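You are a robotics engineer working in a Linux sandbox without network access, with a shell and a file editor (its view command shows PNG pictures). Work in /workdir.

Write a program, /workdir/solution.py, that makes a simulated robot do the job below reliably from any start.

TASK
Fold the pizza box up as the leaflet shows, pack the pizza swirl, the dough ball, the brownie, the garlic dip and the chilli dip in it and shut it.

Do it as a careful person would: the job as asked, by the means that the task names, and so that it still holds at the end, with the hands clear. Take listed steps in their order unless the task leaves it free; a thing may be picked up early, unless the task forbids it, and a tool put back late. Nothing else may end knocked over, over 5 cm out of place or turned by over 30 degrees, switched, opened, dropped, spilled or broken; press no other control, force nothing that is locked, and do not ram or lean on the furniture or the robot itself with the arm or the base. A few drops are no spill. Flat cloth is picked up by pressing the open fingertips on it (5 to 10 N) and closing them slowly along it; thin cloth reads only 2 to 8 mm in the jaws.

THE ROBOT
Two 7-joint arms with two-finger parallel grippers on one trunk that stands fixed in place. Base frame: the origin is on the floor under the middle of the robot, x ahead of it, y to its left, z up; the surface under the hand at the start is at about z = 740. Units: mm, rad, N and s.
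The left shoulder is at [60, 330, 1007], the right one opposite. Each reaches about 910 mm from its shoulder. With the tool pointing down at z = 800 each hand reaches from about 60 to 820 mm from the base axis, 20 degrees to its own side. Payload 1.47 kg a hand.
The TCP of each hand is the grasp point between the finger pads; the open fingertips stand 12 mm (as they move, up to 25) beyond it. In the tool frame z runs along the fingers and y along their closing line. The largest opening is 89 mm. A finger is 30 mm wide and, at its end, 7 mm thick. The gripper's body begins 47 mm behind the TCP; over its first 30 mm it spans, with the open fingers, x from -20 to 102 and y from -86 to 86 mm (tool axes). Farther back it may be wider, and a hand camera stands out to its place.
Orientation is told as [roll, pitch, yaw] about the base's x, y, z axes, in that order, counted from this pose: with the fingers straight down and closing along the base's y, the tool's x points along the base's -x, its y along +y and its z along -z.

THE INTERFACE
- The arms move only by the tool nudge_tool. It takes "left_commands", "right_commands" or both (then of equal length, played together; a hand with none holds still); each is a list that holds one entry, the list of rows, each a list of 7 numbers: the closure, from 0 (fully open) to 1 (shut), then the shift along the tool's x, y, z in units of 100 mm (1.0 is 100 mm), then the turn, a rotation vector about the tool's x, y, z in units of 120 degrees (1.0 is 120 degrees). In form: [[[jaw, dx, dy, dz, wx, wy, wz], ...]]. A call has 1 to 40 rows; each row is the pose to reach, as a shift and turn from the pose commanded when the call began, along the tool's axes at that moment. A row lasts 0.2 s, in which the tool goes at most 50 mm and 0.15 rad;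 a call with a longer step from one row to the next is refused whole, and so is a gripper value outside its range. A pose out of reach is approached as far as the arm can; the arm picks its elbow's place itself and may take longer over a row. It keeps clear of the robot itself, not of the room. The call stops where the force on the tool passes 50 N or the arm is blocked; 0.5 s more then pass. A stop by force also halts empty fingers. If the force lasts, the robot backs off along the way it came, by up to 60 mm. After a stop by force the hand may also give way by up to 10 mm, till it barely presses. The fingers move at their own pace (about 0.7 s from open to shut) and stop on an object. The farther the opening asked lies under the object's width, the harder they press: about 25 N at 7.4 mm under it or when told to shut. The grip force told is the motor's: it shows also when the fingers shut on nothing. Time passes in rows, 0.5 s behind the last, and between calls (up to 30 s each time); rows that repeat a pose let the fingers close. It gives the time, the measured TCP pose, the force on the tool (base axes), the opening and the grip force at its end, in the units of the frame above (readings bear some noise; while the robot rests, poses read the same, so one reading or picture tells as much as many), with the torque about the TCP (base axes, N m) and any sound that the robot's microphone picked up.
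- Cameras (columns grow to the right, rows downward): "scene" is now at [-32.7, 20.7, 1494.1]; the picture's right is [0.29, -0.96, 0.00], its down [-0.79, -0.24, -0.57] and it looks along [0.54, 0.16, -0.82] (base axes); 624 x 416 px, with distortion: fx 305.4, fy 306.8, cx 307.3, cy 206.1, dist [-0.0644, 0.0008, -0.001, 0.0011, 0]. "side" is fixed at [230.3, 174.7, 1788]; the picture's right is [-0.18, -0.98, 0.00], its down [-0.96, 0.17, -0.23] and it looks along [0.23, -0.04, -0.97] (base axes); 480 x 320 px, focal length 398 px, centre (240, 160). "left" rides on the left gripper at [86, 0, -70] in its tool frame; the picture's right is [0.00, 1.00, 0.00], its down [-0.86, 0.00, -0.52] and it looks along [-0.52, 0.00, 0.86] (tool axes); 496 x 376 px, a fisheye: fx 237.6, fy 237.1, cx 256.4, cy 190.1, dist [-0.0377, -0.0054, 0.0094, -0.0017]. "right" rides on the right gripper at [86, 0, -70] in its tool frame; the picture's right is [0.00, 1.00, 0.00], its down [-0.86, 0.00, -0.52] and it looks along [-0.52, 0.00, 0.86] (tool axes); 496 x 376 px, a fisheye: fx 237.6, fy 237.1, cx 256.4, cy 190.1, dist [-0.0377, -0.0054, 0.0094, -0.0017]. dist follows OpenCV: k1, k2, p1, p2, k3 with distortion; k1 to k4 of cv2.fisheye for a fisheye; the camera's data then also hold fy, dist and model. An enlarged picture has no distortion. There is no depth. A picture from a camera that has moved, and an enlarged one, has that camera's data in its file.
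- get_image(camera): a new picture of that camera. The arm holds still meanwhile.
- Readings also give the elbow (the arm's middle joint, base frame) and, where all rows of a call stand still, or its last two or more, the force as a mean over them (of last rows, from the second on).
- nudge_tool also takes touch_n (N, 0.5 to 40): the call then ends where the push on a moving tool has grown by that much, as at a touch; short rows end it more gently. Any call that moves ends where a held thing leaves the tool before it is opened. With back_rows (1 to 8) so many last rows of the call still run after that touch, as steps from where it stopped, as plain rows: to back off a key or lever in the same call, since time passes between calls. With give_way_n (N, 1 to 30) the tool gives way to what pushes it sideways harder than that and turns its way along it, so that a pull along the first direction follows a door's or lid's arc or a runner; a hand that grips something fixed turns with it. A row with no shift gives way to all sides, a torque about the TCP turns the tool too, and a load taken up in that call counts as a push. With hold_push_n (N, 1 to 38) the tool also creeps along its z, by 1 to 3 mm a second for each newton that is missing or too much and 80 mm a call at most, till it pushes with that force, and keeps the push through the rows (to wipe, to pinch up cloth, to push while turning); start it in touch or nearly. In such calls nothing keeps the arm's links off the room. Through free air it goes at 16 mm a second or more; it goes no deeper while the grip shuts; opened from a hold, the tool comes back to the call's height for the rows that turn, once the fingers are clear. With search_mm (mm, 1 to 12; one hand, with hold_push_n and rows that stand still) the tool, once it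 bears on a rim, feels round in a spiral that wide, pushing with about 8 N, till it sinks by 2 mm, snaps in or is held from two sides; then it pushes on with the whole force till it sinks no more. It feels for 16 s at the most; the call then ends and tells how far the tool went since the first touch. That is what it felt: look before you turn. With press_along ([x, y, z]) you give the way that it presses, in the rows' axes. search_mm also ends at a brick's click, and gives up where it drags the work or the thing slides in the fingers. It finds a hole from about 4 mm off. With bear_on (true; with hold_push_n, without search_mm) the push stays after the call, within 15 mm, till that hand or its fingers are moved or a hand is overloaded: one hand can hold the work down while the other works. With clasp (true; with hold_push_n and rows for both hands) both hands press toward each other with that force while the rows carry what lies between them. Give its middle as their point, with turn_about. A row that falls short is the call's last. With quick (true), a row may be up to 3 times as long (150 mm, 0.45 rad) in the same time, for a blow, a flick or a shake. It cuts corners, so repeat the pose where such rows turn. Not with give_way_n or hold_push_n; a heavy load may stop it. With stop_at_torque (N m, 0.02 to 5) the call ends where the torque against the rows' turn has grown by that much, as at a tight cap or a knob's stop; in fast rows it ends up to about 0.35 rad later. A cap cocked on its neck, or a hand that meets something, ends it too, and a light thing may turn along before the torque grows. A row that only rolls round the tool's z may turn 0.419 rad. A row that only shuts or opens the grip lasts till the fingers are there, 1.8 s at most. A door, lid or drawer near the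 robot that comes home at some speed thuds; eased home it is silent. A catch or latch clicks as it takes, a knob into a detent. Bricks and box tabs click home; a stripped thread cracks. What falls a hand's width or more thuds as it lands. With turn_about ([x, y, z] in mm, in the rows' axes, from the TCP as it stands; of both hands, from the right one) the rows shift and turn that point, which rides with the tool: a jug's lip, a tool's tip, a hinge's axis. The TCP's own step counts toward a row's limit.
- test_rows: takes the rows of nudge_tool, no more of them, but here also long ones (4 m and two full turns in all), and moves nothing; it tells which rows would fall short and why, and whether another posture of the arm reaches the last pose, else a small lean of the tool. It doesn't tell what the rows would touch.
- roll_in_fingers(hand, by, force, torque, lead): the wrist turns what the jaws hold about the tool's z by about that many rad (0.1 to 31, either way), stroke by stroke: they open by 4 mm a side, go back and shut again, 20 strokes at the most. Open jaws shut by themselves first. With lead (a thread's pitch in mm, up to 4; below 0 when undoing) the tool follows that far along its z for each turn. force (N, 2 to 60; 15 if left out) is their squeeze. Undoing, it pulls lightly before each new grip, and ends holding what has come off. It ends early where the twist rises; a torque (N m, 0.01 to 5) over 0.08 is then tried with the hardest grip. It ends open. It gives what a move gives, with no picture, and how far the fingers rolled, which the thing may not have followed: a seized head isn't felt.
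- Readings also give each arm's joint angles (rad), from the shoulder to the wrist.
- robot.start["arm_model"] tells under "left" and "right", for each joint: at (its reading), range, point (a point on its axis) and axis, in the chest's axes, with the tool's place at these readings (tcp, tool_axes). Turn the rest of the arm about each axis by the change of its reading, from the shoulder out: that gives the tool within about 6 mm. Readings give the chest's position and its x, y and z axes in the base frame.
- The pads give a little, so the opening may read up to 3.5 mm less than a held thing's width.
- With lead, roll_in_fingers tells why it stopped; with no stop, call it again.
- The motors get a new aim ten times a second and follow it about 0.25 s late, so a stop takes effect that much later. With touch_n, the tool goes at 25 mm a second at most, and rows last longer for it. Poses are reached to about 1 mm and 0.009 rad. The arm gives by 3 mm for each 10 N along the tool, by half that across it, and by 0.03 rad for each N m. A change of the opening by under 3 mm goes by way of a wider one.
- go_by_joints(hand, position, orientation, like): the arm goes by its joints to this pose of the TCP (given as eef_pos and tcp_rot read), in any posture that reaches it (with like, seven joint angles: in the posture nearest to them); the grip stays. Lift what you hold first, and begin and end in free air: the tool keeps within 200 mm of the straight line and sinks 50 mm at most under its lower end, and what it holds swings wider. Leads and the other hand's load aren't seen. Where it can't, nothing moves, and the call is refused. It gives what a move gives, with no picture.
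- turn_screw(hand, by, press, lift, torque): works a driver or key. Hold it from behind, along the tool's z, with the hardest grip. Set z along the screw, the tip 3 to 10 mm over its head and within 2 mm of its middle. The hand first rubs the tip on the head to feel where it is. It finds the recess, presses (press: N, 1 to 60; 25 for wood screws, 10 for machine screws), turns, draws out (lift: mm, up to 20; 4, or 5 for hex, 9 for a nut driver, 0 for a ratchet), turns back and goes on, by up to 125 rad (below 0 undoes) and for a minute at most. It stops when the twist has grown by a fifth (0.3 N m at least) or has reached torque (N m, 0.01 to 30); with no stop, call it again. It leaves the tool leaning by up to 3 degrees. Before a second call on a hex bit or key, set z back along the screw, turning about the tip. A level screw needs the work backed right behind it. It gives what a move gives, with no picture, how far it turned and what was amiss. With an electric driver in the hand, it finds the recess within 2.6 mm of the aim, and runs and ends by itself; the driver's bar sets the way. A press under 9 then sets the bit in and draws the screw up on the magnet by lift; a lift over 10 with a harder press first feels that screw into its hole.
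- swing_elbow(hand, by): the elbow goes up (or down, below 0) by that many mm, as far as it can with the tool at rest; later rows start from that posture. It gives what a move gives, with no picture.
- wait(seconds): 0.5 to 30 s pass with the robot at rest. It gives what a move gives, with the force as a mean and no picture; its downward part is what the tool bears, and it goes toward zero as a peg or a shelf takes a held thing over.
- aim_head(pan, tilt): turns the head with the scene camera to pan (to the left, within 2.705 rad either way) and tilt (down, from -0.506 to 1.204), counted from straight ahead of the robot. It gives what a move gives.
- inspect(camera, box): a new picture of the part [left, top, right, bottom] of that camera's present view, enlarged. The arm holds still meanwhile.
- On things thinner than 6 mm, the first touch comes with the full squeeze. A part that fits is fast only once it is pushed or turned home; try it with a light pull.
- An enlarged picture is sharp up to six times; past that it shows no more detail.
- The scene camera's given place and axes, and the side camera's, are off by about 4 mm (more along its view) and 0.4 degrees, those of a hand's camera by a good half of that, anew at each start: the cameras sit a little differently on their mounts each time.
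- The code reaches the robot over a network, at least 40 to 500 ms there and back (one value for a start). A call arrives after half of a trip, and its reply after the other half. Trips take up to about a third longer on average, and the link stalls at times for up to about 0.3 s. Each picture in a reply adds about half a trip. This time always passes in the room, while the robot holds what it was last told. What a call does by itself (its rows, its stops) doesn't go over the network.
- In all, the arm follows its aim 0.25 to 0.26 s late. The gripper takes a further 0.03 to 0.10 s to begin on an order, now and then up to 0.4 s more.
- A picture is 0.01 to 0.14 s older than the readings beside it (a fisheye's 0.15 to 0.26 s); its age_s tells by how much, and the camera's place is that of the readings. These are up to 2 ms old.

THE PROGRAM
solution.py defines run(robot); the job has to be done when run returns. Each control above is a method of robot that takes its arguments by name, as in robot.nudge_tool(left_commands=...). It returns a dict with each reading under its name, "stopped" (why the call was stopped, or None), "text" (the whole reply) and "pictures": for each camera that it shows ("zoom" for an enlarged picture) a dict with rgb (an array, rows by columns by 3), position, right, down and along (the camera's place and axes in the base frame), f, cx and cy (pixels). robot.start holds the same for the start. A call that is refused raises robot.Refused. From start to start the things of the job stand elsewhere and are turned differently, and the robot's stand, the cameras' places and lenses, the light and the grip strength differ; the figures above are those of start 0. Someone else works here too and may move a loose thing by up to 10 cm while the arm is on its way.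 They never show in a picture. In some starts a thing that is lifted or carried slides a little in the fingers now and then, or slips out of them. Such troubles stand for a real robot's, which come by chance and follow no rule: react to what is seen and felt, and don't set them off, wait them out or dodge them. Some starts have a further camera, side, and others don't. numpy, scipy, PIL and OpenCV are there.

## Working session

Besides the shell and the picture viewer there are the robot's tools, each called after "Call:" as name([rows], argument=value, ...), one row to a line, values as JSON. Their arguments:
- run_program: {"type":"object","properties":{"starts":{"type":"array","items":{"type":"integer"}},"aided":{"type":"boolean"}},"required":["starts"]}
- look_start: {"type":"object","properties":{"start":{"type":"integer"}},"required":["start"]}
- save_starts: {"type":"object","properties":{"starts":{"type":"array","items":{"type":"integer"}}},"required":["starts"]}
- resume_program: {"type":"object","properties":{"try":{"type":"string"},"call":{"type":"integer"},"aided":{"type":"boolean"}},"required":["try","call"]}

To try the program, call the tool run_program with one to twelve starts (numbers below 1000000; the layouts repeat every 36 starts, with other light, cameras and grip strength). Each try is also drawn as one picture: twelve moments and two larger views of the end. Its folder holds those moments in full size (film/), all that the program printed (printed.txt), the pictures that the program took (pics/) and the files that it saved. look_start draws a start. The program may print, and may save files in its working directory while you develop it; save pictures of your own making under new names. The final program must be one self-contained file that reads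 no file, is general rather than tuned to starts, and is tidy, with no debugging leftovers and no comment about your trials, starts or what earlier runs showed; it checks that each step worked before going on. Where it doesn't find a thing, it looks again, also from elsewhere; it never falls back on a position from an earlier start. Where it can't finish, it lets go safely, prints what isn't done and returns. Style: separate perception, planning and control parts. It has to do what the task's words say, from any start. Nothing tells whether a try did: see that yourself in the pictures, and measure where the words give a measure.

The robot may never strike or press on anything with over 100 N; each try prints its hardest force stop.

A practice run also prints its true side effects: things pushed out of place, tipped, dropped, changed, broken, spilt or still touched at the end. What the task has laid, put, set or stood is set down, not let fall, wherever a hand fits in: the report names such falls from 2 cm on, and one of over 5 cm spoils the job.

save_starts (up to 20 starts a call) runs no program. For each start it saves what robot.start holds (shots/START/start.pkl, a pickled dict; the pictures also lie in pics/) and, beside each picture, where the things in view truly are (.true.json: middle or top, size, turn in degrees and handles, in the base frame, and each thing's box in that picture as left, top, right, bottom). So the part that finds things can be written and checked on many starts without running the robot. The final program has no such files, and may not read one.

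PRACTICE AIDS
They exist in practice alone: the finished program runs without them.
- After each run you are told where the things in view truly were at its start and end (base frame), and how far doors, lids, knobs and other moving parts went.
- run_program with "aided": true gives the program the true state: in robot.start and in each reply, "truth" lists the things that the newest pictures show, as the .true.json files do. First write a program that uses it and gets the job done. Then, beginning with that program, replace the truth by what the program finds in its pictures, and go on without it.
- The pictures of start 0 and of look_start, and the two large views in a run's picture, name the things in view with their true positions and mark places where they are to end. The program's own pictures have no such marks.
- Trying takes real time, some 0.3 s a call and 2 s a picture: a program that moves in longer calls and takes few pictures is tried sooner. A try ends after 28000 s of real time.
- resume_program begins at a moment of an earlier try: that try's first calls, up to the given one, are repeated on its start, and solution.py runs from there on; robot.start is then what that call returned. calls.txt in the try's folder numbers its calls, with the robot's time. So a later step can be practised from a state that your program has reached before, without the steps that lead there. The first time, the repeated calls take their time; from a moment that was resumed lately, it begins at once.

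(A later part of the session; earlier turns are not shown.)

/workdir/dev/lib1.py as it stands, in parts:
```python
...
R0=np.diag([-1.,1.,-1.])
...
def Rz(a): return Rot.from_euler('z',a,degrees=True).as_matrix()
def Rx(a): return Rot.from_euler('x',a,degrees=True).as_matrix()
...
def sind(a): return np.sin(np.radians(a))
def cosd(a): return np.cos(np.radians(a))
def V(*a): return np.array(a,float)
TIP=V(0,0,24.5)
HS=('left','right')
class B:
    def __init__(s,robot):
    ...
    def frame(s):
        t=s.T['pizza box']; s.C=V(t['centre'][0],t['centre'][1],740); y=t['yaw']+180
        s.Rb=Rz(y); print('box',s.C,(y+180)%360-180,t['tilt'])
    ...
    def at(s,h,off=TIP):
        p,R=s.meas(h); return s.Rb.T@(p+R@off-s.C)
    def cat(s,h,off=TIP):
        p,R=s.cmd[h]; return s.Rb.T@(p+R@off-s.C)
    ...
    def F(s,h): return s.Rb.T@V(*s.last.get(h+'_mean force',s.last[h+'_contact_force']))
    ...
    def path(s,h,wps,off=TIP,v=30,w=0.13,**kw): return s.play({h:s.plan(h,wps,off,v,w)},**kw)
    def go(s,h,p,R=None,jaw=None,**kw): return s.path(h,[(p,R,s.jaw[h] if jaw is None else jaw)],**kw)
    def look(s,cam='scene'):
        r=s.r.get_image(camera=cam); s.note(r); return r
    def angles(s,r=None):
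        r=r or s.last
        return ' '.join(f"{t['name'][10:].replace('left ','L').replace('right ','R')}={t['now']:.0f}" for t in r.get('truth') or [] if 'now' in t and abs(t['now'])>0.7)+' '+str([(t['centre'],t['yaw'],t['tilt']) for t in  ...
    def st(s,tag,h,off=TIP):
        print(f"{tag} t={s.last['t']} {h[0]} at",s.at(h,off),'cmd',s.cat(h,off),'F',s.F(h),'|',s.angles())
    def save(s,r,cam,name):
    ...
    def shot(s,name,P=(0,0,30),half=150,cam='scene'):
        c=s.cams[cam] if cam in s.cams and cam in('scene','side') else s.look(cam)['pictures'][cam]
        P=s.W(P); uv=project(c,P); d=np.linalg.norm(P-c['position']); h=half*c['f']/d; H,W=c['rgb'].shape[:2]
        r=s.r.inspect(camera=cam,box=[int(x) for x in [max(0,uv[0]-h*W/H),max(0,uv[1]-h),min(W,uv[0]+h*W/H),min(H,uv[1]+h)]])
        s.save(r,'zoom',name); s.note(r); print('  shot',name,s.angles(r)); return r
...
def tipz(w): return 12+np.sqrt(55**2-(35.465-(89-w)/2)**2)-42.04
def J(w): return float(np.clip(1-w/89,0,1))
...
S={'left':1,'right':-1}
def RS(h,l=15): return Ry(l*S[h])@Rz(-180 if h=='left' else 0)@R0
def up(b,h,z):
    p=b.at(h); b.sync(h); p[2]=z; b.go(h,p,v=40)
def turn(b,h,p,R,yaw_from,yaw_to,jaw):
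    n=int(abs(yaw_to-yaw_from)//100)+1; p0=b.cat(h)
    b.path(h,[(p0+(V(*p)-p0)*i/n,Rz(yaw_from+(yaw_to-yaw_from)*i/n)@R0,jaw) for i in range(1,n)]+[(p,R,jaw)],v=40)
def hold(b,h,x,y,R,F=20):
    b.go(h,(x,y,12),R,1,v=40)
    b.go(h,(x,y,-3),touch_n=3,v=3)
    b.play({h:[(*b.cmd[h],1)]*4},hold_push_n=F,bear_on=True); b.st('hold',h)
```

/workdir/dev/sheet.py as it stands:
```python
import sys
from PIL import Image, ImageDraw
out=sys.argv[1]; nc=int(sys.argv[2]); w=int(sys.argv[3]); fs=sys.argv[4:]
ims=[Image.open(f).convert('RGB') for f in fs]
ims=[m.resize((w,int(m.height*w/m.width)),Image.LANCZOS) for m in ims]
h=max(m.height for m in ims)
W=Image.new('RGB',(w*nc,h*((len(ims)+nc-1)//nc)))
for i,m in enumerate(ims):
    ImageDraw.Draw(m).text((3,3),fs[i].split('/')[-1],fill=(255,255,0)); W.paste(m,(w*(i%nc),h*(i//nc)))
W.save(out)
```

View /workdir/runs/021_start30/film.png

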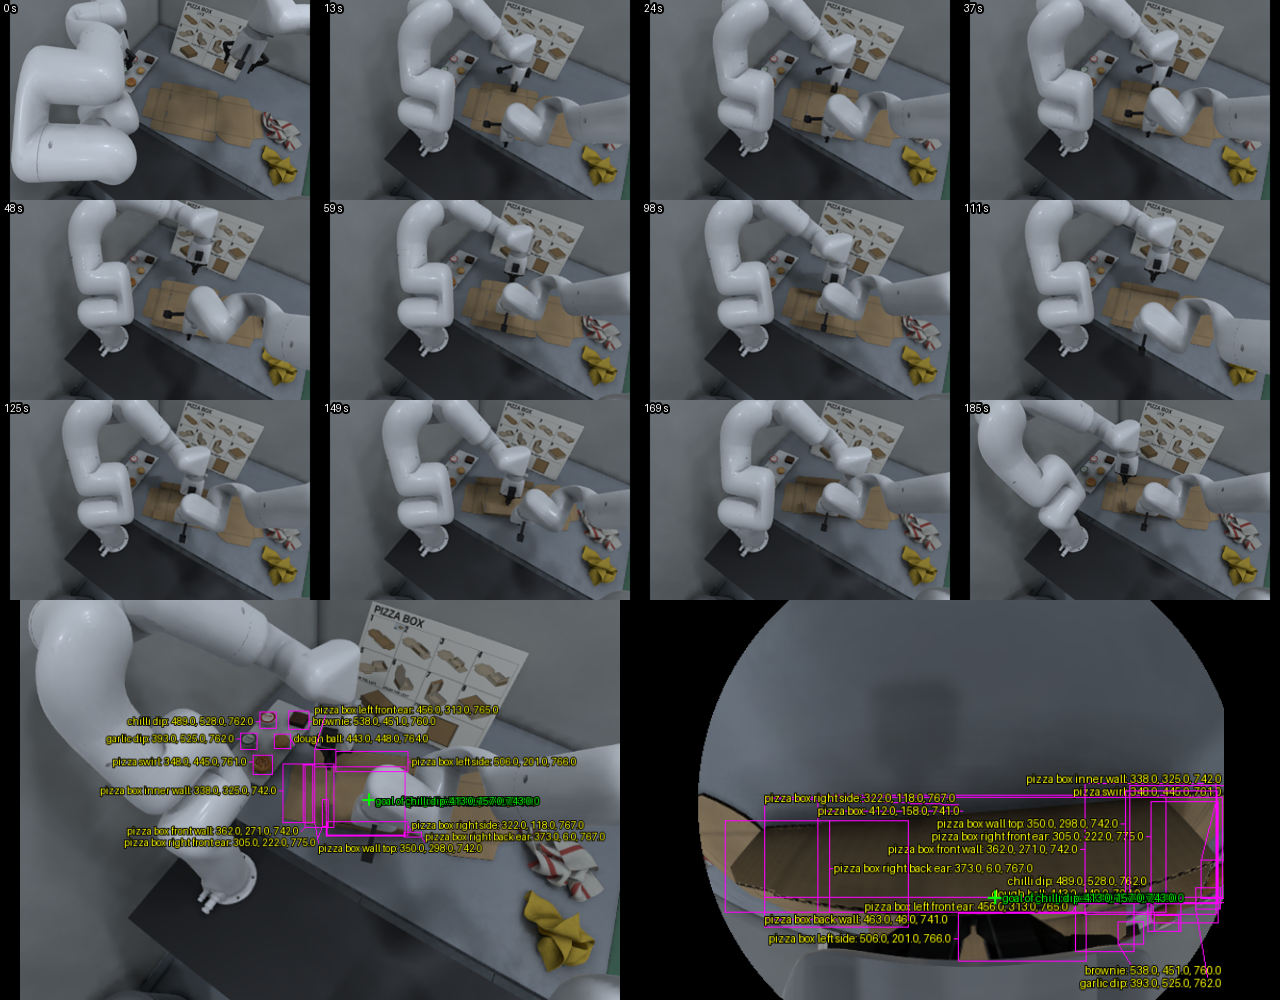

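```bash
cd /workdir; cat > dev/e2.py <<'EOF'
def wall(b,h,amax):
    s=S[h]; E=V(-15,0,23); R=RS(h,15); Y=0
    P=lambda a,r=38:(s*(91.5+r*cosd(a)+1.5*sind(a)),Y,1.5+r*sind(a)-1.5*cosd(a))
    b.path(h,[((s*150,Y,70),R,1),((s*145,Y,17),R,1)],E,v=30)
    b.path(h,[(P(a),R,1) for a in range(30,amax+1,5)]+[(P(amax),R,1)]*2,E,v=5); b.st('wall',h,E)
    b.path(h,[(P(a),R,1) for a in range(amax,59,-10)]+[((s*125,Y,40),R,1),((s*125,Y,85),R,1)],E,v=12); b.st('back',h,E)
def ear(b,h,f,amax):
    s=S[h]; R=RS(h,10)
    def P(g,z=14):
        u=V(-s*sind(g),f*cosd(g),0); n=V(s*cosd(g),f*sind(g),0)
        return V(s*92,f*93.3,z)+35*u+n*(1.5+15*abs(n[0])+11*abs(n[1]))
    b.path(h,[(P(0,85)+V(s*35,0,0),R,1),(P(0)+V(s*35,0,0),R,1),(P(0)+V(s*10,0,0),R,1)],v=30)
    b.path(h,[(P(g),R,1) for g in range(0,amax+1,10)]+[(P(amax),R,1)]*2,v=8); b.st('ear',h)
    b.path(h,[(P(g),R,1) for g in range(amax,69,-10)]+[(P(70)+V(0,f*25,0),R,1),(P(70,85)+V(0,f*25,0),R,1)],v=15); b.st('back',h)
def sides2(b):
    for h in HS: up(b,h,90)
    turn(b,'left',(160,0,90),RS('left'),-90,-180,1); turn(b,'right',(-120,0,90),RS('right'),-90,0,1)
    b.shot('s0',(0,0,0),150,'side')
    b.go('right',(-25,0,70)); hold(b,'right',-25,0,RS('right'))
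    wall(b,'left',135)
    up(b,'right',75); b.go('right',(-140,0,75))
    b.go('left',(25,0,85)); hold(b,'left',25,0,RS('left')); b.frame()
    wall(b,'right',135)
    ear(b,'right',-1,150); ear(b,'right',1,160)
    up(b,'left',85); b.go('left',(140,0,85))
    b.go('right',(-20,-20,85),Rx(10)@RS('right')); hold(b,'right',-20,-20,Rx(10)@RS('right')); b.frame()
    ear(b,'left',-1,140); ear(b,'left',1,150)
    b.shot('s1',(0,0,20),150); b.shot('s0',(0,40,0),150,'side')
def lift(b,h,R,E,w,H,d,L,steps):
    "H hinge point, d outward unit"
    Z=V(0,0,1); H=V(*H); d=V(*d)
    b.path(h,[(H+d*(L+9)+Z*85,R,J(w)),(H+d*(L+9)+Z*10,R,J(w))],E,v=30)
    b.go(h,H+d*(L+9)-Z*5,off=E,touch_n=3,v=2); z0=b.cat(h,E)[2]
    b.path(h,[(H+d*(L+4)+Z*(z0-2),R)]+[(H+d*(L-5)+Z*(z0-2),R)]*3,E,v=2); b.st('edge',h,E)
    for a,P in steps:
        m=b.at(h,E)-H; c=b.cat(h,E)-H; f=b.F(h); r=np.hypot(m@d,m[2]); a0=np.degrees(np.arctan2(m[2],m@d))
        u=lambda a:d*cosd(a)+Z*sind(a); t=lambda a:-d*sind(a)+Z*cosd(a)
        rad=(c-m)@u(a0)-0.7*(P-f@u(a0)); tan=(c-m)@t(a0) if a0>3 else 1
        n=int(np.ceil(abs(a-a0)/3))
        b.path(h,[(H+u(x)*(r+rad)+t(x)*tan,R) for x in list(np.linspace(a0,a,n+1)[1:])+[a,a]],E,v=8); b.st(f'a{a}',h,E)
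def front(b):
    h='left'; w=40; R=Rx(-8)@Rz(-180)@R0; E=V(0,-w/2,tipz(w))
    lift(b,h,R,E,w,(0,96.5,0),(0,1,0),110.2,[(8,7),(20,6),(40,5),(60,4),(40,2),(25,0)])
    b.go(h,(0,225,60),off=E); b.st('free',h,E)
    b.shot('s2',(0,100,20),150); b.shot('s0',(0,40,0),150,'side')
def run(robot):
    b=B(robot); b.look('side'); b.look('scene'); b.frame(); sides2(b); b.frame(); front(b)
EOF
cat dev/lib1.py dev/e2.py > solution.py
```

```text
(no output)
```

Call:
resume_program(try="020_start30", call=20, aided=true)

```text
start 30: the program ran to its end; ended at 169 s after 55 calls; force stops 1, the hardest at 50 N; side effects: pizza box is still touched; pizza box right side is still touched; picture: runs/022_start30/film.png
truly, at the start (base frame, mm): pizza box middle [369.0, 121.0, 741.0], turned -162.0 degrees; pizza swirl middle [348.0, 445.0, 761.0], turned 92.0 degrees; pizza box inside top [370.0, 119.0, 743.0], turned -162.0 degrees; dough ball middle [443.0, 448.0, 764.0], turned 132.0 degrees; brownie middle [538.0, 451.0, 760.0], turned 100.0 degrees; garlic dip middle [393.0, 525.0, 762.0], turned -88.0 degrees; chilli dip middle [489.0, 528.0, 762.0], turned -68.0 degrees; pizza box left back ear middle [520.0, 42.0, 741.0], turned to 0.0 degrees (shut 90.0, open 0.0); pizza box left lid wing middle [549.0, -77.0, 741.0], turned to 0.0 degrees (shut 90.0, open 0.0); pizza box inner wall middle [312.0, 294.0, 741.0], turned to -0.0 degrees (shut 90.0, open 0.0); pizza box back wall middle [408.0, 4.0, 741.0], turned to -0.0 degrees (shut 90.0, open 0.0); pizza box lid middle [446.0, -108.0, 741.0], turned to 0.0 degrees (shut 90.0, open 0.0); pizza box wall top middle [321.0, 266.0, 741.0], turned to -0.0 degrees (shut 90.0, open 0.0);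 white serving board middle [442.0, 488.0, 745.0], turned -88.0 degrees; pizza box left side middle [481.0, 158.0, 741.0], turned to 0.0 degrees (shut 90.0, open 0.0); pizza box front wall middle [330.0, 238.0, 741.0], turned to -0.0 degrees (shut 90.0, open 0.0)
truly, at the end (base frame, mm): pizza box middle [440.0, 92.0, 741.0], turned -173.0 degrees; pizza swirl middle [348.0, 445.0, 761.0], turned 92.0 degrees; pizza box inside top [441.0, 90.0, 743.0], turned -173.0 degrees; dough ball middle [443.0, 448.0, 764.0], turned 132.0 degrees; brownie middle [538.0, 451.0, 760.0], turned 100.0 degrees; garlic dip middle [393.0, 525.0, 762.0], turned -88.0 degrees; chilli dip middle [489.0, 528.0, 762.0], turned -68.0 degrees; pizza box right side middle [327.0, 78.0, 756.0], turned to 32.4 degrees (shut 90.0, open 0.0); pizza box inner wall middle [418.0, 273.0, 744.0], turned to -1.0 degrees (shut 90.0, open 0.0); pizza box wall top middle [422.0, 244.0, 744.0], turned to -1.3 degrees (shut 90.0, open 0.0); pizza box right back ear middle [355.0, -18.0, 780.0], turned to 80.3 degrees (shut 90.0, open 0.0); pizza box right front ear middle [312.0, 200.0, 755.0], turned to -1.2 degrees (shut 90.0, open 0.0); pizza box front wall middle [425.0, 214.0, 742.0], turned to 2.1 degrees (shut 90.0, open 0.0); pizza box left front ear middle [504.0, 202.0, 777.0], turned to 74.1 degrees (shut 90.0, open 0.0); pizza box back wall middle [455.0, -30.0, 742.0], turned to 0.1 degrees (shut 90.0, open 0.0); pizza box left side middle [542.0, 104.0, 766.0], turned to 65.6 degrees (shut 90.0, open 0.0)
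truly, parts that move: pizza box left back ear turns from 90 (shut) to 0 (open) degrees: 0 at the start, -1.6 to 127.5 on the way, 67.7 at the end; pizza box left lid wing turns from 90 (shut) to 0 (open) degrees: 0 at the start, 0 to 0 on the way, -0 at the end; pizza box inner wall turns from 90 (shut) to 0 (open) degrees: -0 at the start, -1 to 7.9 on the way, -1 at the end; pizza box back wall turns from 90 (shut) to 0 (open) degrees: -0 at the start, -0 to 0.1 on the way, 0.1 at the end; pizza box lid turns from 90 (shut) to 0 (open) degrees: 0 at the start, 0 to 0.3 on the way, 0.3 at the end; pizza box wall top turns from 90 (shut) to 0 (open) degrees: -0 at the start, -1.3 to 8.7 on the way, -1.3 at the end; pizza box left side turns from 90 (shut) to 0 (open) degrees: 0 at the start, 0 to 135.3 on the way, 65.6 at the end; pizza box front wall turns from 90 (shut) to 0 (open) degrees: -0 at the start, -0 to 11.2 on the way, 2.1 at the end
] F [-0.6  0.4 -0. ] | Lfront ear=142 Rside=32 Lside=68 Rback ear=80 Rfront ear=-1 [([440.0, 92.0, 741.0], -173.0, 0)]
back t=145.0 l at [ 61.5 143.8  84.9] cmd [ 64.9 146.2  85. ] F [ 0.2 -0.4 -0.7] | Rside=32 Lfront ear=74 Rback ear=80 Rfront ear=-1 Lside=66 [([440.0, 92.0, 741.0], -173.0, 0)]
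  shot s1 Rside=32 Lfront ear=74 Rback ear=80 Rfront ear=-1 Lside=66 [([440.0, 92.0, 741.0], -173.0, 0)]
  shot s0 Rside=32 Lfront ear=74 Rback ear=80 Rfront ear=-1 Lside=66 [([440.0, 92.0, 741.0], -173.0, 0)]
box [440.  92. 740.] 7.0 0
edge t=152.9 l at [ -1.4 205.6   0.8] cmd [  0.  201.7  -0.9] F [-1.1 10.2  4.5] | Rside=32 Rback ear=80 Rfront ear=-1 Lfront ear=74 Lside=66 [([440.0, 92.0, 742.0], -173.0, 0)]
a8 t=154.6 l at [ -1.1 204.6  15.2] cmd [  0.  202.8  15.9] F [1.5 6.  0.7] | inner wall=3 Rside=32 wall top=4 front wall=4 Rback ear=80 Rfront ear=-1 Lfront ear=74 Lside=66 [([440.0, 92.0, 742.0], -173.0, 0)]
a20 t=156.7 l at [ -1.3 198.2  37.3] cmd [ -0.  197.2  37.7] F [2.2 4.2 0.2] | Rside=32 inner wall=8 wall top=9 front wall=11 Rback ear=80 Rfront ear=-1 Lfront ear=74 Lside=66 [([440.0, 92.0, 742.0], -173.0, 0)]
a40 t=159.2 l at [ -3.3 177.7  69.5] cmd [ -0.  177.8  69.3] F [ 0.1 -0.1 -0.1] | Rside=32 wall top=-1 inner wall=-1 front wall=2 Rback ear=80 Rfront ear=-1 Lfront ear=74 Lside=66 [([440.0, 92.0, 741.0], -173.0, 0)]
a60 t=161.8 l at [ -2.2 148.   89.6] cmd [  0.  148.7  89.8] F [-0.1 -0.4 -0.1] | Rside=32 front wall=2 Rback ear=80 Rfront ear=-1 wall top=-1 Lfront ear=74 inner wall=-1 Lside=66 [([440.0, 92.0, 741.0], -173.0, 0)]
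a40 t=164.3 l at [ -2.2 174.2  64.8] cmd [  0.  175.2  65.4] F [-0.   0.1 -0. ] | Rside=32 wall top=-1 inner wall=-1 front wall=2 Lfront ear=74 Rback ear=80 Rfront ear=-1 Lside=66 [([440.0, 92.0, 741.0], -173.0, 0)]
a25 t=166.5 l at [ -2.7 188.6  43.5] cmd [ -0.  189.3  43.1] F [ 0.1 -0.3 -0.1] | Rside=32 inner wall=-1 wall top=-1 front wall=2 Lfront ear=74 Rback ear=80 Rfront ear=-1 Lside=66 [([440.0, 92.0, 741.0], -173.0, 0)]
free t=167.6 l at [ -2.9 222.7  61.1] cmd [ -0. 225.  60.] F [ 0.4 -0.3 -0.5] | Rside=32 inner wall=-1 wall top=-1 Rback ear=80 Rfront ear=-1 front wall=2 Lfront ear=74 Lside=66 [([440.0, 92.0, 741.0], -173.0, 0)]
  shot s2 Rside=32 inner wall=-1 wall top=-1 Rback ear=80 Rfront ear=-1 front wall=2 Lfront ear=74 Lside=66 [([440.0, 92.0, 741.0], -173.0, 0)]
  shot s0 Rside=32 inner wall=-1 wall top=-1 Rback ear=80 Rfront ear=-1 front wall=2 Lfront ear=74 Lside=66 [([440.0, 92.0, 741.0], -173.0, 0)]
```

```bash
cd /workdir; head -19 runs/022_start30/printed.txt | cut -c1-210; tail -3 runs/022_start30/calls.txt; python dev/sheet.py v.png 2 624 runs/022_start30/s1.png runs/022_start30/s2.png
```

```text
box [370. 120. 740.] 18.0 0
  shot s0 Rside=32 Lside=32 [([370.0, 120.0, 741.0], -162.0, 0)]
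hold t=57.5 r at [-22.2   2.3   6.1] cmd [-22.2   2.3   6.1] F [-4.6 -3.3 15.5] | Rside=32 Lside=32 [([372.0, 123.0, 741.0], -162.0, 0)]
wall t=65.1 l at [68.3  0.4 30.3] cmd [65.7  0.  29.4] F [5.8 0.5 2.9] | Lside=135 Rside=32 Lback ear=-2 Lfront ear=-2 [([372.0, 123.0, 741.0], -161.0, 0)]
back t=68.6 l at [124.1  -0.1  84. ] cmd [125.   0.  85.] F [-0.5  0.5 -0.2] | Rside=32 Lside=71 Lback ear=-1 Lfront ear=-1 [([372.0, 123.0, 741.0], -161.0, 0)]
  !! off by right 11.3 []
hold t=77.7 l at [26.7  0.1  5.9] cmd [26.7  0.1  5.9] F [-1.7  5.6 19.2] | Lside=71 Rside=32 Lback ear=-1 Lfront ear=-1 [([372.0, 122.0, 741.0], -162.0, 0)]
box [372. 122. 740.] 18.0 0
wall t=85.2 r at [-65.7   0.4  31.9] cmd [-65.7  -0.   29.4] F [-4.1 -1.4  1.3] | Rside=133 Lside=71 Lback ear=-1 Lfront ear=-1 [([373.0, 122.0, 741.0], -162.0, 0)]
back t=88.7 r at [-124.8    0.1   86.5] cmd [-125.    0.   85.] F [ 0.2  0.4 -0.1] | Lside=71 Rside=69 Lback ear=-1 Lfront ear=-1 [([373.0, 122.0, 741.0], -162.0, 0)]
ear t=96.4 r at [-57.  -72.4  16. ] cmd [-57.2 -73.   14. ] F [ 0.  -1.3  2.5] | Rback ear=154 Lside=71 Rside=85 Lback ear=-1 Lfront ear=-1 [([373.0, 122.0, 741.0], -162.0, 0)]
back t=100.4 r at [ -66.1 -146.8   85.8] cmd [ -64.9 -146.2   85. ] F [-0.8  0.1  0. ] | Lside=71 Rback ear=81 Rside=69 Lback ear=-1 Lfront ear=-1 [([373.0, 121.0, 741.0], -162.0, 0)]
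  !! off by right 74.1 ['right hand out of reach, approached as far as the arm can: row 10 (row 10: the arm would meet the other arm; short by 6.0 mm and 0.0 rad)']
  !! stopped stopped in row 11 (right hand): the force on the tool passed its limit at 50 N (the readings are from after the stop) (hand on the other arm); the commanded pose is now the measured one
ear t=105.9 r at [-115.4  136.4   44.8] cmd [-115.4  136.4   44.8] F [-0.7  0.3  0.7] | Rfront ear=-2 Lside=71 Rside=64 Lback ear=-1 Lfront ear=-1 Rback ear=81 [([373.0, 122.0, 741.0], -166.0, 0)]
back t=111.2 r at [-65.4 146.7  84.6] cmd [-64.9 146.2  85. ] F [ 0.2  0.5 -0.6] | Rside=32 Rfront ear=-1 Lside=70 Lfront ear=-1 Rback ear=80 [([438.0, 87.0, 741.0], -173.0, 0)]
hold t=120.1 r at [-18.  -17.6   6.1] cmd [-18.  -17.6   6.1] F [-3.6 -3.6 14.5] | Rside=32 Lfront ear=-1 Lside=70 Rback ear=80 Rfront ear=-1 [([439.0, 90.0, 741.0], -173.0, 0)]
box [439.  90. 740.] 7.0 0
ear t=128.7 l at [ 51.6 -81.3  15. ] cmd [ 54.1 -79.4  14. ] F [-0.1 -0.6 -0. ] | Lback ear=128 Rside=32 Lside=71 Rback ear=80 Rfront ear=-1 [([439.0, 91.0, 741.0], -173.0, 0)]
73 167.6 s nudge_tool
74 167.8 s inspect
75 168.3 s inspect
```

View /workdir/v.png

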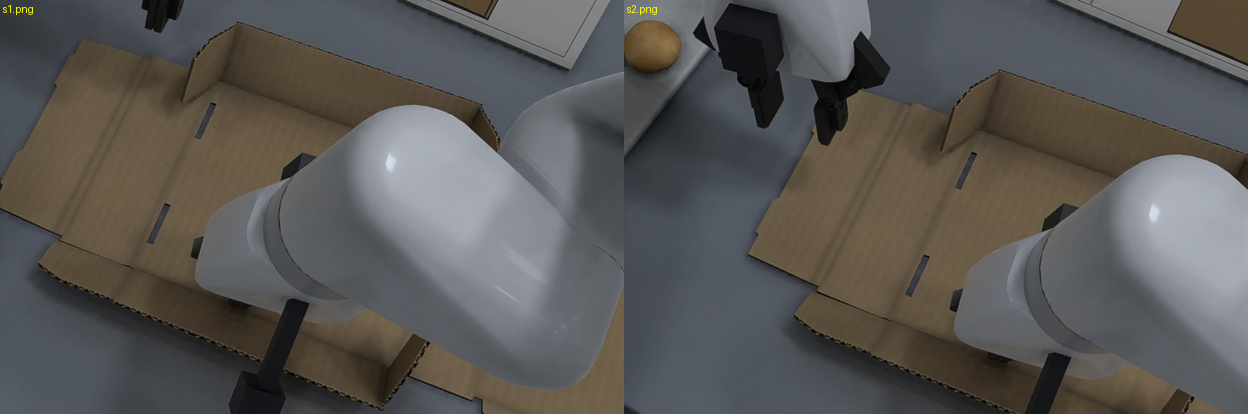

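```bash
cd /workdir; python - <<'EOF'
s=open('dev/e2.py').read()
s=s.replace("def wall(b,h,amax):","def wall(b,h,amax,T):").replace("b.st('wall',h,E)\n","b.st('wall',h,E); b.last=b.r.wait(seconds=T)\n")
s=s.replace("def ear(b,h,f,amax):\n    s=S[h]; R=RS(h,10)","def ear(b,h,s,f,amax,T):\n    R=Rx(-8*f)@RS(h,10 if s==S[h] else 0)")
s=s.replace("v=8); b.st('ear',h)","v=8); b.st('ear',h); b.last=b.r.wait(seconds=T)")
s=s.replace("wall(b,'left',135)","wall(b,'left',135,30)").replace("wall(b,'right',135)","wall(b,'right',135,8)")
s=s.replace("ear(b,'right',-1,150); ear(b,'right',1,160)","ear(b,'right',-1,-1,150,8)")
s=s.replace("b.go('right',(-20,-20,85),Rx(10)@RS('right')); hold(b,'right',-20,-20,Rx(10)@RS('right')); b.frame()","b.go('right',(-10,-30,85),Rx(10)@RS('right')); hold(b,'right',-10,-30,Rx(10)@RS('right')); b.frame()")
s=s.replace("ear(b,'left',-1,140); ear(b,'left',1,150)","ear(b,'left',1,-1,160,0.5); ear(b,'left',1,1,160,3); ear(b,'left',-1,1,160,20)")
s=s.replace("[(8,7),(20,6),(40,5),(60,4),(40,2),(25,0)]","[(8,7),(16,7),(23,7),(29,7),(35,7),(41,7),(47,7),(35,5),(22,3),(12,0)]")
s=s.replace("b.go(h,(0,225,60),off=E)","b.go(h,(0,225,30),off=E)")
open('dev/e2.py','w').write(s)
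s=open('dev/lib1.py').read()
s=s.replace("""+' '+str([(t['centre'],t['yaw'],t['tilt']) for t in r.get('truth') or [] if t['name']=='pizza box'])""","""+' '+' '.join('@%d,%d,%d y%d t%d'%(*t['centre'],(t['yaw']+360)%360-180,t['tilt']) for t in r.get('truth') or [] if t['name']=='pizza box')""")
s=s.replace("""return ' '.join(f"{t['name'][10:].replace('left ','L').replace('right ','R')}={t['now']:.0f}" for t in r.get('truth') or [] if 'now' in t and abs(t['now'])>0.7)""","""return ' '.join(sorted(f"{SHORT[t['name'][10:]]}={t['now']:.0f}" for t in r.get('truth') or [] if 'now' in t and abs(t['now'])>0.7))""")
s=s.replace("HS=('left','right')","HS=('left','right')\nSHORT={'left side':'Ls','right side':'Rs','left front ear':'Lfe','right front ear':'Rfe','left back ear':'Lbe','right back ear':'Rbe','front wall':'f1','wall top':'f2','inner wall':'f3','back wall':'k1','lid':'k2','lid flap':'k3','left lid wing':'Lw','right lid wing':'Rw'}")
s=s.replace("""print(f"{tag} t={s.last['t']} {h[0]} at",s.at(h,off),'cmd',s.cat(h,off),'F',s.F(h),'|',s.angles())""","""print(f"{tag} t={s.last['t']} {h[0]}",s.at(h,off),'F',s.F(h),'|',s.angles())""")
open('dev/lib1.py','w').write(s)
EOF
grep -ho '"name": "pizza box [a-z ]*"' shots/*/pics/*.true.json | sort | uniq -c; cat dev/lib1.py dev/e2.py > solution.py
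```

```text
    140 "name": "pizza box back wall"
     44 "name": "pizza box front wall"
     68 "name": "pizza box inner wall"
    144 "name": "pizza box inside"
      4 "name": "pizza box leaflet"
    124 "name": "pizza box left back ear"
     36 "name": "pizza box left front ear"
     96 "name": "pizza box left lid wing"
     92 "name": "pizza box left side"
     48 "name": "pizza box lid flap"
    120 "name": "pizza box lid"
    116 "name": "pizza box right back ear"
     64 "name": "pizza box right front ear"
     96 "name": "pizza box right lid wing"
     92 "name": "pizza box right side"
     60 "name": "pizza box wall top"
```

Call:
resume_program(try="020_start30", call=20, aided=true)

```text
start 30: the program ran to its end; ended at 244 s after 65 calls; force stops 0; side effects: pizza box is still touched; picture: runs/023_start30/film.png
truly, at the start (base frame, mm): pizza box middle [369.0, 121.0, 741.0], turned -162.0 degrees; pizza swirl middle [348.0, 445.0, 761.0], turned 92.0 degrees; pizza box inside top [370.0, 119.0, 743.0], turned -162.0 degrees; dough ball middle [443.0, 448.0, 764.0], turned 132.0 degrees; brownie middle [538.0, 451.0, 760.0], turned 100.0 degrees; garlic dip middle [393.0, 525.0, 762.0], turned -88.0 degrees; chilli dip middle [489.0, 528.0, 762.0], turned -68.0 degrees; pizza box left back ear middle [520.0, 42.0, 741.0], turned to 0.0 degrees (shut 90.0, open 0.0); pizza box left lid wing middle [549.0, -77.0, 741.0], turned to 0.0 degrees (shut 90.0, open 0.0); pizza box inner wall middle [312.0, 294.0, 741.0], turned to -0.0 degrees (shut 90.0, open 0.0); pizza box back wall middle [408.0, 4.0, 741.0], turned to -0.0 degrees (shut 90.0, open 0.0); pizza box lid middle [446.0, -108.0, 741.0], turned to 0.0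 degrees (shut 90.0, open 0.0); pizza box wall top middle [321.0, 266.0, 741.0], turned to -0.0 degrees (shut 90.0, open 0.0); white serving board middle [442.0, 488.0, 745.0], turned -88.0 degrees; pizza box left side middle [481.0, 158.0, 741.0], turned to 0.0 degrees (shut 90.0, open 0.0); pizza box front wall middle [330.0, 238.0, 741.0], turned to -0.0 degrees (shut 90.0, open 0.0)
truly, at the end (base frame, mm): pizza box middle [377.0, 128.0, 741.0], turned -162.0 degrees; pizza swirl middle [348.0, 445.0, 761.0], turned 92.0 degrees; pizza box inside top [378.0, 127.0, 743.0], turned -162.0 degrees; dough ball middle [443.0, 448.0, 764.0], turned 132.0 degrees; brownie middle [538.0, 451.0, 760.0], turned 100.0 degrees; garlic dip middle [393.0, 525.0, 762.0], turned -88.0 degrees; chilli dip middle [489.0, 528.0, 762.0], turned -68.0 degrees; pizza box inner wall middle [320.0, 301.0, 743.0], turned to 0.7 degrees (shut 90.0, open 0.0); pizza box wall top middle [329.0, 274.0, 742.0], turned to 0.6 degrees (shut 90.0, open 0.0); pizza box right back ear middle [341.0, 16.0, 775.0], turned to 85.8 degrees (shut 90.0, open 0.0); pizza box right side middle [284.0, 97.0, 767.0], turned to 75.3 degrees (shut 90.0, open 0.0); pizza box back wall middle [416.0, 11.0, 741.0], turned to 0.1 degrees (shut 90.0, open 0.0); pizza box front wall middle [338.0, 245.0, 742.0], turned to 0.6 degrees (shut 90.0, open 0.0); pizza box left back ear middle [474.0, 59.0, 774.0], turned to 83.2 degrees (shut 90.0, open 0.0); pizza box left side middle [471.0, 159.0, 767.0], turned to 75.3 degrees (shut 90.0, open 0.0); pizza box left front ear middle [414.0, 240.0, 775.0], turned to 88.1 degrees (shut 90.0, open 0.0)
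truly, parts that move: pizza box left back ear turns from 90 (shut) to 0 (open) degrees: 0 at the start, -3.1 to 151.6 on the way, 83.2 at the end; pizza box left lid wing turns from 90 (shut) to 0 (open) degrees: 0 at the start, 0 to 0 on the way, -0 at the end; pizza box inner wall turns from 90 (shut) to 0 (open) degrees: -0 at the start, -0 to 0.8 on the way, 0.7 at the end; pizza box back wall turns from 90 (shut) to 0 (open) degrees: -0 at the start, -0 to 0.1 on the way, 0.1 at the end; pizza box lid turns from 90 (shut) to 0 (open) degrees: 0 at the start, 0 to 0.3 on the way, 0.3 at the end; pizza box wall top turns from 90 (shut) to 0 (open) degrees: -0 at the start, -0 to 0.6 on the way, 0.6 at the end; pizza box left side turns from 90 (shut) to 0 (open) degrees: 0 at the start, 0 to 136 on the way, 75.3 at the end; pizza box front wall turns from 90 (shut) to 0 (open) degrees: -0 at the start, -0 to 0.6 on the way, 0.6 at the end
the arm can: row 7 (row 7: the arm would meet the robot's body; short by 31.0 mm and 0.017 rad)", 'the left forearm leant on something, up to 34 N', 'hardest press of base, trunk or arm so far: 34 N']
  !! off by left 108.4 ["left hand out of reach, approached as far as the arm can: row 1 (row 1: the arm would meet the robot's body; short by 8.0 mm and 0.0 rad)", 'the left forearm leant on something, up to 34 N', 'hardest press of base, trunk or arm so far: 34 N']
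ear t=190.4 l [-113.   130.5   86. ] F [ 0.2  0.  -0.5] | Lbe=83 Lfe=88 Ls=75 Rbe=86 Rs=75 @377,128,741 y18 t0
  !! off by left 77.6 ["left hand out of reach, approached as far as the arm can: row 17 (row 17: the arm would meet the robot's body; short by 8.0 mm and 0.0 rad)", 'the left forearm leant on something, up to 34 N', 'hardest press of base, trunk or arm so far: 34 N']
back t=215.3 l [-61.9 114.7  14.2] F [ 0.1 -1.3  0. ] | Lbe=83 Ls=75 Rbe=86 Rs=75 @377,128,741 y18 t0
  shot s1 Lbe=83 Ls=75 Rbe=86 Rs=75 @377,128,741 y18 t0
  shot s0 Lbe=83 Ls=75 Rbe=86 Rs=75 @377,128,741 y18 t0
box [377. 128. 740.] 18.0 0
edge t=224.0 l [  2.6 205.4   0.7] F [ 0.6 12.7  6.8] | Lbe=83 Lfe=88 Ls=75 Rbe=86 Rs=75 @377,128,741 y18 t0
a8 t=225.9 l [  1.5 204.6  16. ] F [0.2 0.  0.1] | Lbe=83 Lfe=88 Ls=75 Rbe=86 Rs=75 f3=1 @377,128,741 y18 t0
a16 t=227.6 l [  2.  197.6  27.9] F [-0.2 -0.3 -0. ] | Lbe=83 Lfe=88 Ls=75 Rbe=86 Rs=75 f3=1 @377,128,741 y18 t0
a23 t=229.3 l [  1.8 187.8  39.8] F [-0.3 -0.1  0.5] | Lbe=83 Lfe=88 Rbe=86 Rs=75 f3=1 @377,128,741 y18 t0
a29 t=230.8 l [  1.7 180.3  46.7] F [ 0.2  0.3 -0.1] | Lbe=83 Lfe=88 Rbe=86 Rs=75 f3=1 @377,128,741 y18 t0
a35 t=232.4 l [  1.6 170.2  51.5] F [-0.1 -0.2  0.1] | Lbe=83 Lfe=88 Rbe=86 Rs=75 f3=1 @377,128,741 y18 t0
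a41 t=234.1 l [  1.1 160.5  55.3] F [-0.3  0.1 -0.2] | Lbe=83 Lfe=88 Rbe=86 Rs=75 f3=1 @377,128,741 y18 t0
a47 t=235.8 l [  1.4 150.6  58.2] F [-0.1 -0.4  0.1] | Lbe=83 Lfe=88 Rbe=86 Rs=75 f3=1 @377,128,741 y18 t0
a35 t=237.9 l [  1.5 158.6  43.9] F [0.4 0.1 0.1] | Lbe=83 Lfe=88 Rbe=86 Rs=75 f3=1 @377,128,741 y18 t0
a22 t=240.1 l [  1.6 165.6  27.3] F [-0.  -0.2  0.1] | Lbe=83 Lfe=88 Rbe=86 Rs=75 @377,128,741 y18 t0
a12 t=242.0 l [  1.1 169.1  14.7] F [-0.2 -0.  -0.1] | Lbe=83 Lfe=88 Rbe=86 Rs=75 @377,128,741 y18 t0
free t=243.1 l [  1.1 225.   30.1] F [ 0.4 -0.2 -0.3] | Lbe=83 Lfe=88 Ls=75 Rbe=86 Rs=75 @377,128,741 y18 t0
  shot s2 Lbe=83 Lfe=88 Ls=75 Rbe=86 Rs=75 @377,128,741 y18 t0
  shot s0 Lbe=83 Lfe=88 Ls=75 Rbe=86 Rs=75 @377,128,741 y18 t0
```

```bash
cd /workdir; head -12 runs/023_start30/printed.txt | cut -c1-210; tail -22 runs/023_start30/calls.txt | paste - - - -
```

```text
box [370. 120. 740.] 18.0 0
  shot s0 Ls=32 Rs=32 @370,120,741 y18 t0
hold t=57.4 r [-21.7   2.5   6.3] F [-4.7 -2.7 15. ] | Ls=32 Rs=32 @373,123,741 y18 t0
wall t=65.1 l [68.7  1.1 31.3] F [6.2 1.1 2.6] | Lbe=-2 Lfe=-2 Ls=135 Rs=32 @373,124,741 y18 t0
back t=99.3 l [123.8   0.3  84.1] F [-0.6 -0.4  0.5] | Lbe=-1 Lfe=-1 Ls=81 Rs=32 @373,124,741 y18 t0
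  !! off by right 10.9 []
hold t=107.8 l [25.5  0.5  6. ] F [-2.3  5.3 19.5] | Lbe=-1 Lfe=-1 Ls=81 Rs=32 @373,123,741 y18 t0
box [373. 123. 740.] 18.0 0
wall t=115.3 r [-65.8  -0.5  30.9] F [-4.6 -1.1  1.6] | Lbe=-1 Lfe=-1 Ls=81 Rs=134 @374,123,741 y18 t0
back t=127.5 r [-124.9   -0.2   86. ] F [0.6 1.7 0.3] | Lbe=-1 Lfe=-1 Ls=81 Rs=79 @374,122,741 y18 t0
ear t=135.2 r [-56.7 -73.   15.3] F [ 0.9 -0.5  0.1] | Lbe=-1 Lfe=-1 Ls=81 Rbe=145 Rs=77 @374,122,741 y18 t0
back t=148.0 r [ -64.6 -147.6   86.2] F [-0.3 -0.2  0.1] | Lbe=-1 Lfe=-1 Ls=81 Rbe=86 Rs=75 @374,122,741 y18 t0
64 189.5 s nudge_tool	65 190.4 s nudge_tool	66 211.1 s wait	67 215.3 s nudge_tool
68 215.5 s inspect	69 216.1 s inspect	70 219.0 s nudge_tool	71 221.2 s nudge_tool
72 224.0 s nudge_tool	73 225.9 s nudge_tool	74 227.6 s nudge_tool	75 229.3 s nudge_tool
76 230.8 s nudge_tool	77 232.4 s nudge_tool	78 234.1 s nudge_tool	79 235.8 s nudge_tool
80 237.9 s nudge_tool	81 240.1 s nudge_tool	82 242.0 s nudge_tool	83 243.1 s nudge_tool
84 243.3 s inspect	85 243.9 s inspect		
```

```bash
cd /workdir; cat dev/layouts.py; python - <<'EOF'
import pickle,pprint
s=pickle.load(open('shots/0/start.pkl','rb'))
print([k for k in s]); pprint.pprint(s['arm_model'],width=200,compact=True)
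for i in range(0,36,3):
    s=pickle.load(open(f'shots/{i}/start.pkl','rb'))
    print(i,s['left_joint angles'],s['right_joint angles'],s['left_eef_pos'],s['right_eef_pos'],s['head pan, tilt'])
EOF
```

```text
import sys; sys.path.insert(0,'dev')
from lib1 import *
S=0.3
xs=np.arange(1050,50,-1/S); ys=np.arange(800,-500,-1/S)
X,Y=np.meshgrid(xs,ys,indexing='ij'); P=np.stack([X,Y,0*X+741],-1)
tiles=[]
for s in range(36):
    st=pickle.load(open(f'shots/{s}/start.pkl','rb')); out=np.zeros(X.shape+(3,),np.uint8)
    for n in ['scene','side']:
        c=st['pictures'][n]; uv=project(c,P).astype(np.float32); im=cv2.remap(c['rgb'],uv[...,0],uv[...,1],cv2.INTER_LINEAR); H,W=c['rgb'].shape[:2]
        ok=(uv[...,0]>2)&(uv[...,0]<W-3)&(uv[...,1]>2)&(uv[...,1]<H-3); out[ok]=im[ok]
    out=np.ascontiguousarray(out)
    f=lambda x,y:(int((800-y)*S),int((1050-x)*S))
    cv2.circle(out,f(60,-330),int(720*S),(255,0,0)); cv2.circle(out,f(60,330),int(720*S),(0,255,0))
    for x in range(200,1000,200): cv2.putText(out,str(x),f(x,800),0,0.3,(255,255,0))
    cv2.putText(out,str(s),(350,20),0,0.6,(255,255,0))
    tiles.append(out)
for k in range(2):
    t=tiles[18*k:18*k+18]+[tiles[0]*0]*2
    Image.fromarray(np.vstack([np.hstack(t[5*i:5*i+5]) for i in range(4)])).save(f'lay{k}.png')
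['stopped', 'text', 't', 'left_eef_pos', 'left_tcp_rot', 'left_contact_force', 'left_wrist_torque', 'left_width', 'left_finger_force', 'left_joint angles', 'left_elbow', 'right_eef_pos', 'right_tcp_rot', 'right_contact_force', 'right_wrist_torque', 'right_width', 'right_finger_force', 'right_joint angles', 'right_elbow', 'chest position', 'chest axes', 'head pan, tilt', 'pictures', 'arm_model']
{'left': {'at': [-0.89588, -1.10113, 0.38781, 2.62812, 0.344, 1.58232, 2.43351],
          'axis': [[0.0, 0.0, -1.0], [-0.7808, 0.6248, 0.0], [0.5572, 0.6962, -0.4526], [-0.6159, 0.712, 0.3372], [-0.7589, -0.6511, -0.0113], [-0.6511, 0.759, -0.0001], [0.0, 0.0001, 1.0]],
          'point': [[60.0, 330.0, 0.0], [60.0, 330.0, 0.0], [-103.2, 126.0, 132.6], [-74.0, 130.8, 175.9], [202.3, 333.4, 252.8], [202.3, 333.4, 252.8], [260.0, 382.9, 155.8]],
          'range': [[-3.05433, 3.05433], [-2.02458, 2.05949], [-3.05433, 3.05433], [-0.05236, 3.15905], [-3.05433, 3.05433], [-1.65806, 3.10669], [-3.05433, 3.05433]],
          'slides': [False, False, False, False, False, False, False],
          'tcp': [260.0, 382.8, 6.0],
          'tool_axes': [[-1.0, -0.0009, 0.0], [-0.0009, 1.0, -0.0001], [0.0, -0.0001, -1.0]]},
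 'right': {'at': [0.74648, 0.32498, 0.06754, 1.5317, -0.02251, 1.28561, -2.32513],
           'axis': [[0.0, 0.0, 1.0], [-0.6791, 0.734, 0.0], [0.2343, 0.2168, 0.9477], [-0.7245, 0.689, 0.0215], [0.6569, 0.6995, -0.2812], [-0.729, 0.6845, 0.0], [0.0001, 0.0001, -1.0]],
           'point': [[60.0, -330.0, 0.0], [60.0, -330.0, 0.0], [128.7, -266.5, 277.7], [162.7, -230.2, 260.9], [403.9, 24.1, 239.0], [403.9, 24.1, 239.0], [455.9, 79.5, 142.0]],
           'range': [[-3.05433, 3.05433], [-2.02458, 2.05949], [-3.05433, 3.05433], [-0.05236, 3.15905], [-3.05433, 3.05433], [-1.65806, 3.10669], [-3.05433, 3.05433]],
           'slides': [False, False, False, False, False, False, False],
           'tcp': [455.9, 79.5, -7.8],
           'tool_axes': [[-1.0, -0.0003, -0.0001], [-0.0003, 1.0, 0.0001], [0.0001, 0.0001, -1.0]]}}
0 [-0.895, -1.101, 0.387, 2.628, 0.344, 1.583, 2.433] [0.747, 0.325, 0.068, 1.532, -0.023, 1.286, -2.325] [259.6, 382.9, 1012.8] [455.9, 79.8, 999.1] [0.291, 0.965]
3 [-0.778, -0.325, 0.131, 2.039, 0.042, 1.426, 2.482] [0.82, 0.122, 0.072, 1.641, -0.009, 1.379, -2.248] [371.7, 553.1, 1081.4] [385.5, 69.3, 1055.3] [0.424, 0.951]
6 [-0.892, -0.339, 0.232, 2.335, 0.084, 1.136, 2.435] [0.745, 0.091, 0.127, 1.679, -0.012, 1.372, -2.267] [361.2, 552.0, 979.6] [387.7, 55.1, 1055.8] [0.962, 1.14]
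9 [-0.686, -0.648, 0.211, 2.464, 0.131, 1.318, 2.592] [0.756, 0.347, 0.075, 1.52, -0.026, 1.274, -2.309] [331.0, 449.6, 1013.2] [454.0, 89.1, 992.0] [0.461, 0.99]
12 [-0.967, -0.728, 0.429, 2.389, 0.283, 1.44, 2.464] [0.717, 0.042, 0.12, 1.74, -0.005, 1.36, -2.304] [332.4, 436.3, 1039.7] [390.1, 34.6, 1054.8] [0.485, 0.904]
15 [-1.084, -0.405, 0.48, 2.112, 0.185, 1.396, 2.471] [0.567, 0.211, 0.18, 1.655, -0.038, 1.279, -2.388] [390.1, 508.6, 1063.2] [461.9, 27.9, 1011.6] [0.75, 0.784]
18 [-0.949, -0.806, 0.328, 2.515, 0.237, 1.41, 2.384] [0.693, 0.269, 0.075, 1.679, -0.021, 1.194, -2.368] [293.2, 455.5, 1018.4] [460.2, 49.2, 974.9] [0.403, 0.859]
21 [-1.045, -0.241, 0.569, 1.92, 0.131, 1.428, 2.634] [0.74, 0.305, 0.063, 1.428, -0.019, 1.407, -2.339] [447.8, 491.0, 1082.2] [457.1, 71.5, 1044.6] [0.447, 0.972]
24 [-1.148, -0.527, 0.646, 2.086, 0.309, 1.496, 2.546] [0.799, 0.089, 0.07, 1.651, -0.007, 1.401, -2.272] [406.8, 433.2, 1082.6] [388.0, 53.9, 1066.5] [0.429, 0.901]
27 [-0.675, -0.431, 0.145, 2.154, 0.061, 1.415, 2.588] [0.806, 0.11, 0.079, 1.646, -0.009, 1.386, -2.257] [371.2, 496.8, 1071.6] [386.3, 63.6, 1058.5] [0.429, 0.916]
30 [-0.93, -0.915, 0.408, 2.639, 0.325, 1.386, 2.407] [0.337, 0.318, 0.354, 1.56, -0.113, 1.283, -2.435] [288.5, 422.2, 986.0] [514.4, 3.1, 999.9] [0.553, 1.021]
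33 [-0.744, -0.295, 0.204, 2.009, 0.061, 1.422, 2.587] [0.571, 0.185, 0.161, 1.606, -0.03, 1.353, -2.407] [405.1, 518.1, 1081.6] [462.3, 18.0, 1040.2] [0.468, 0.906]
```

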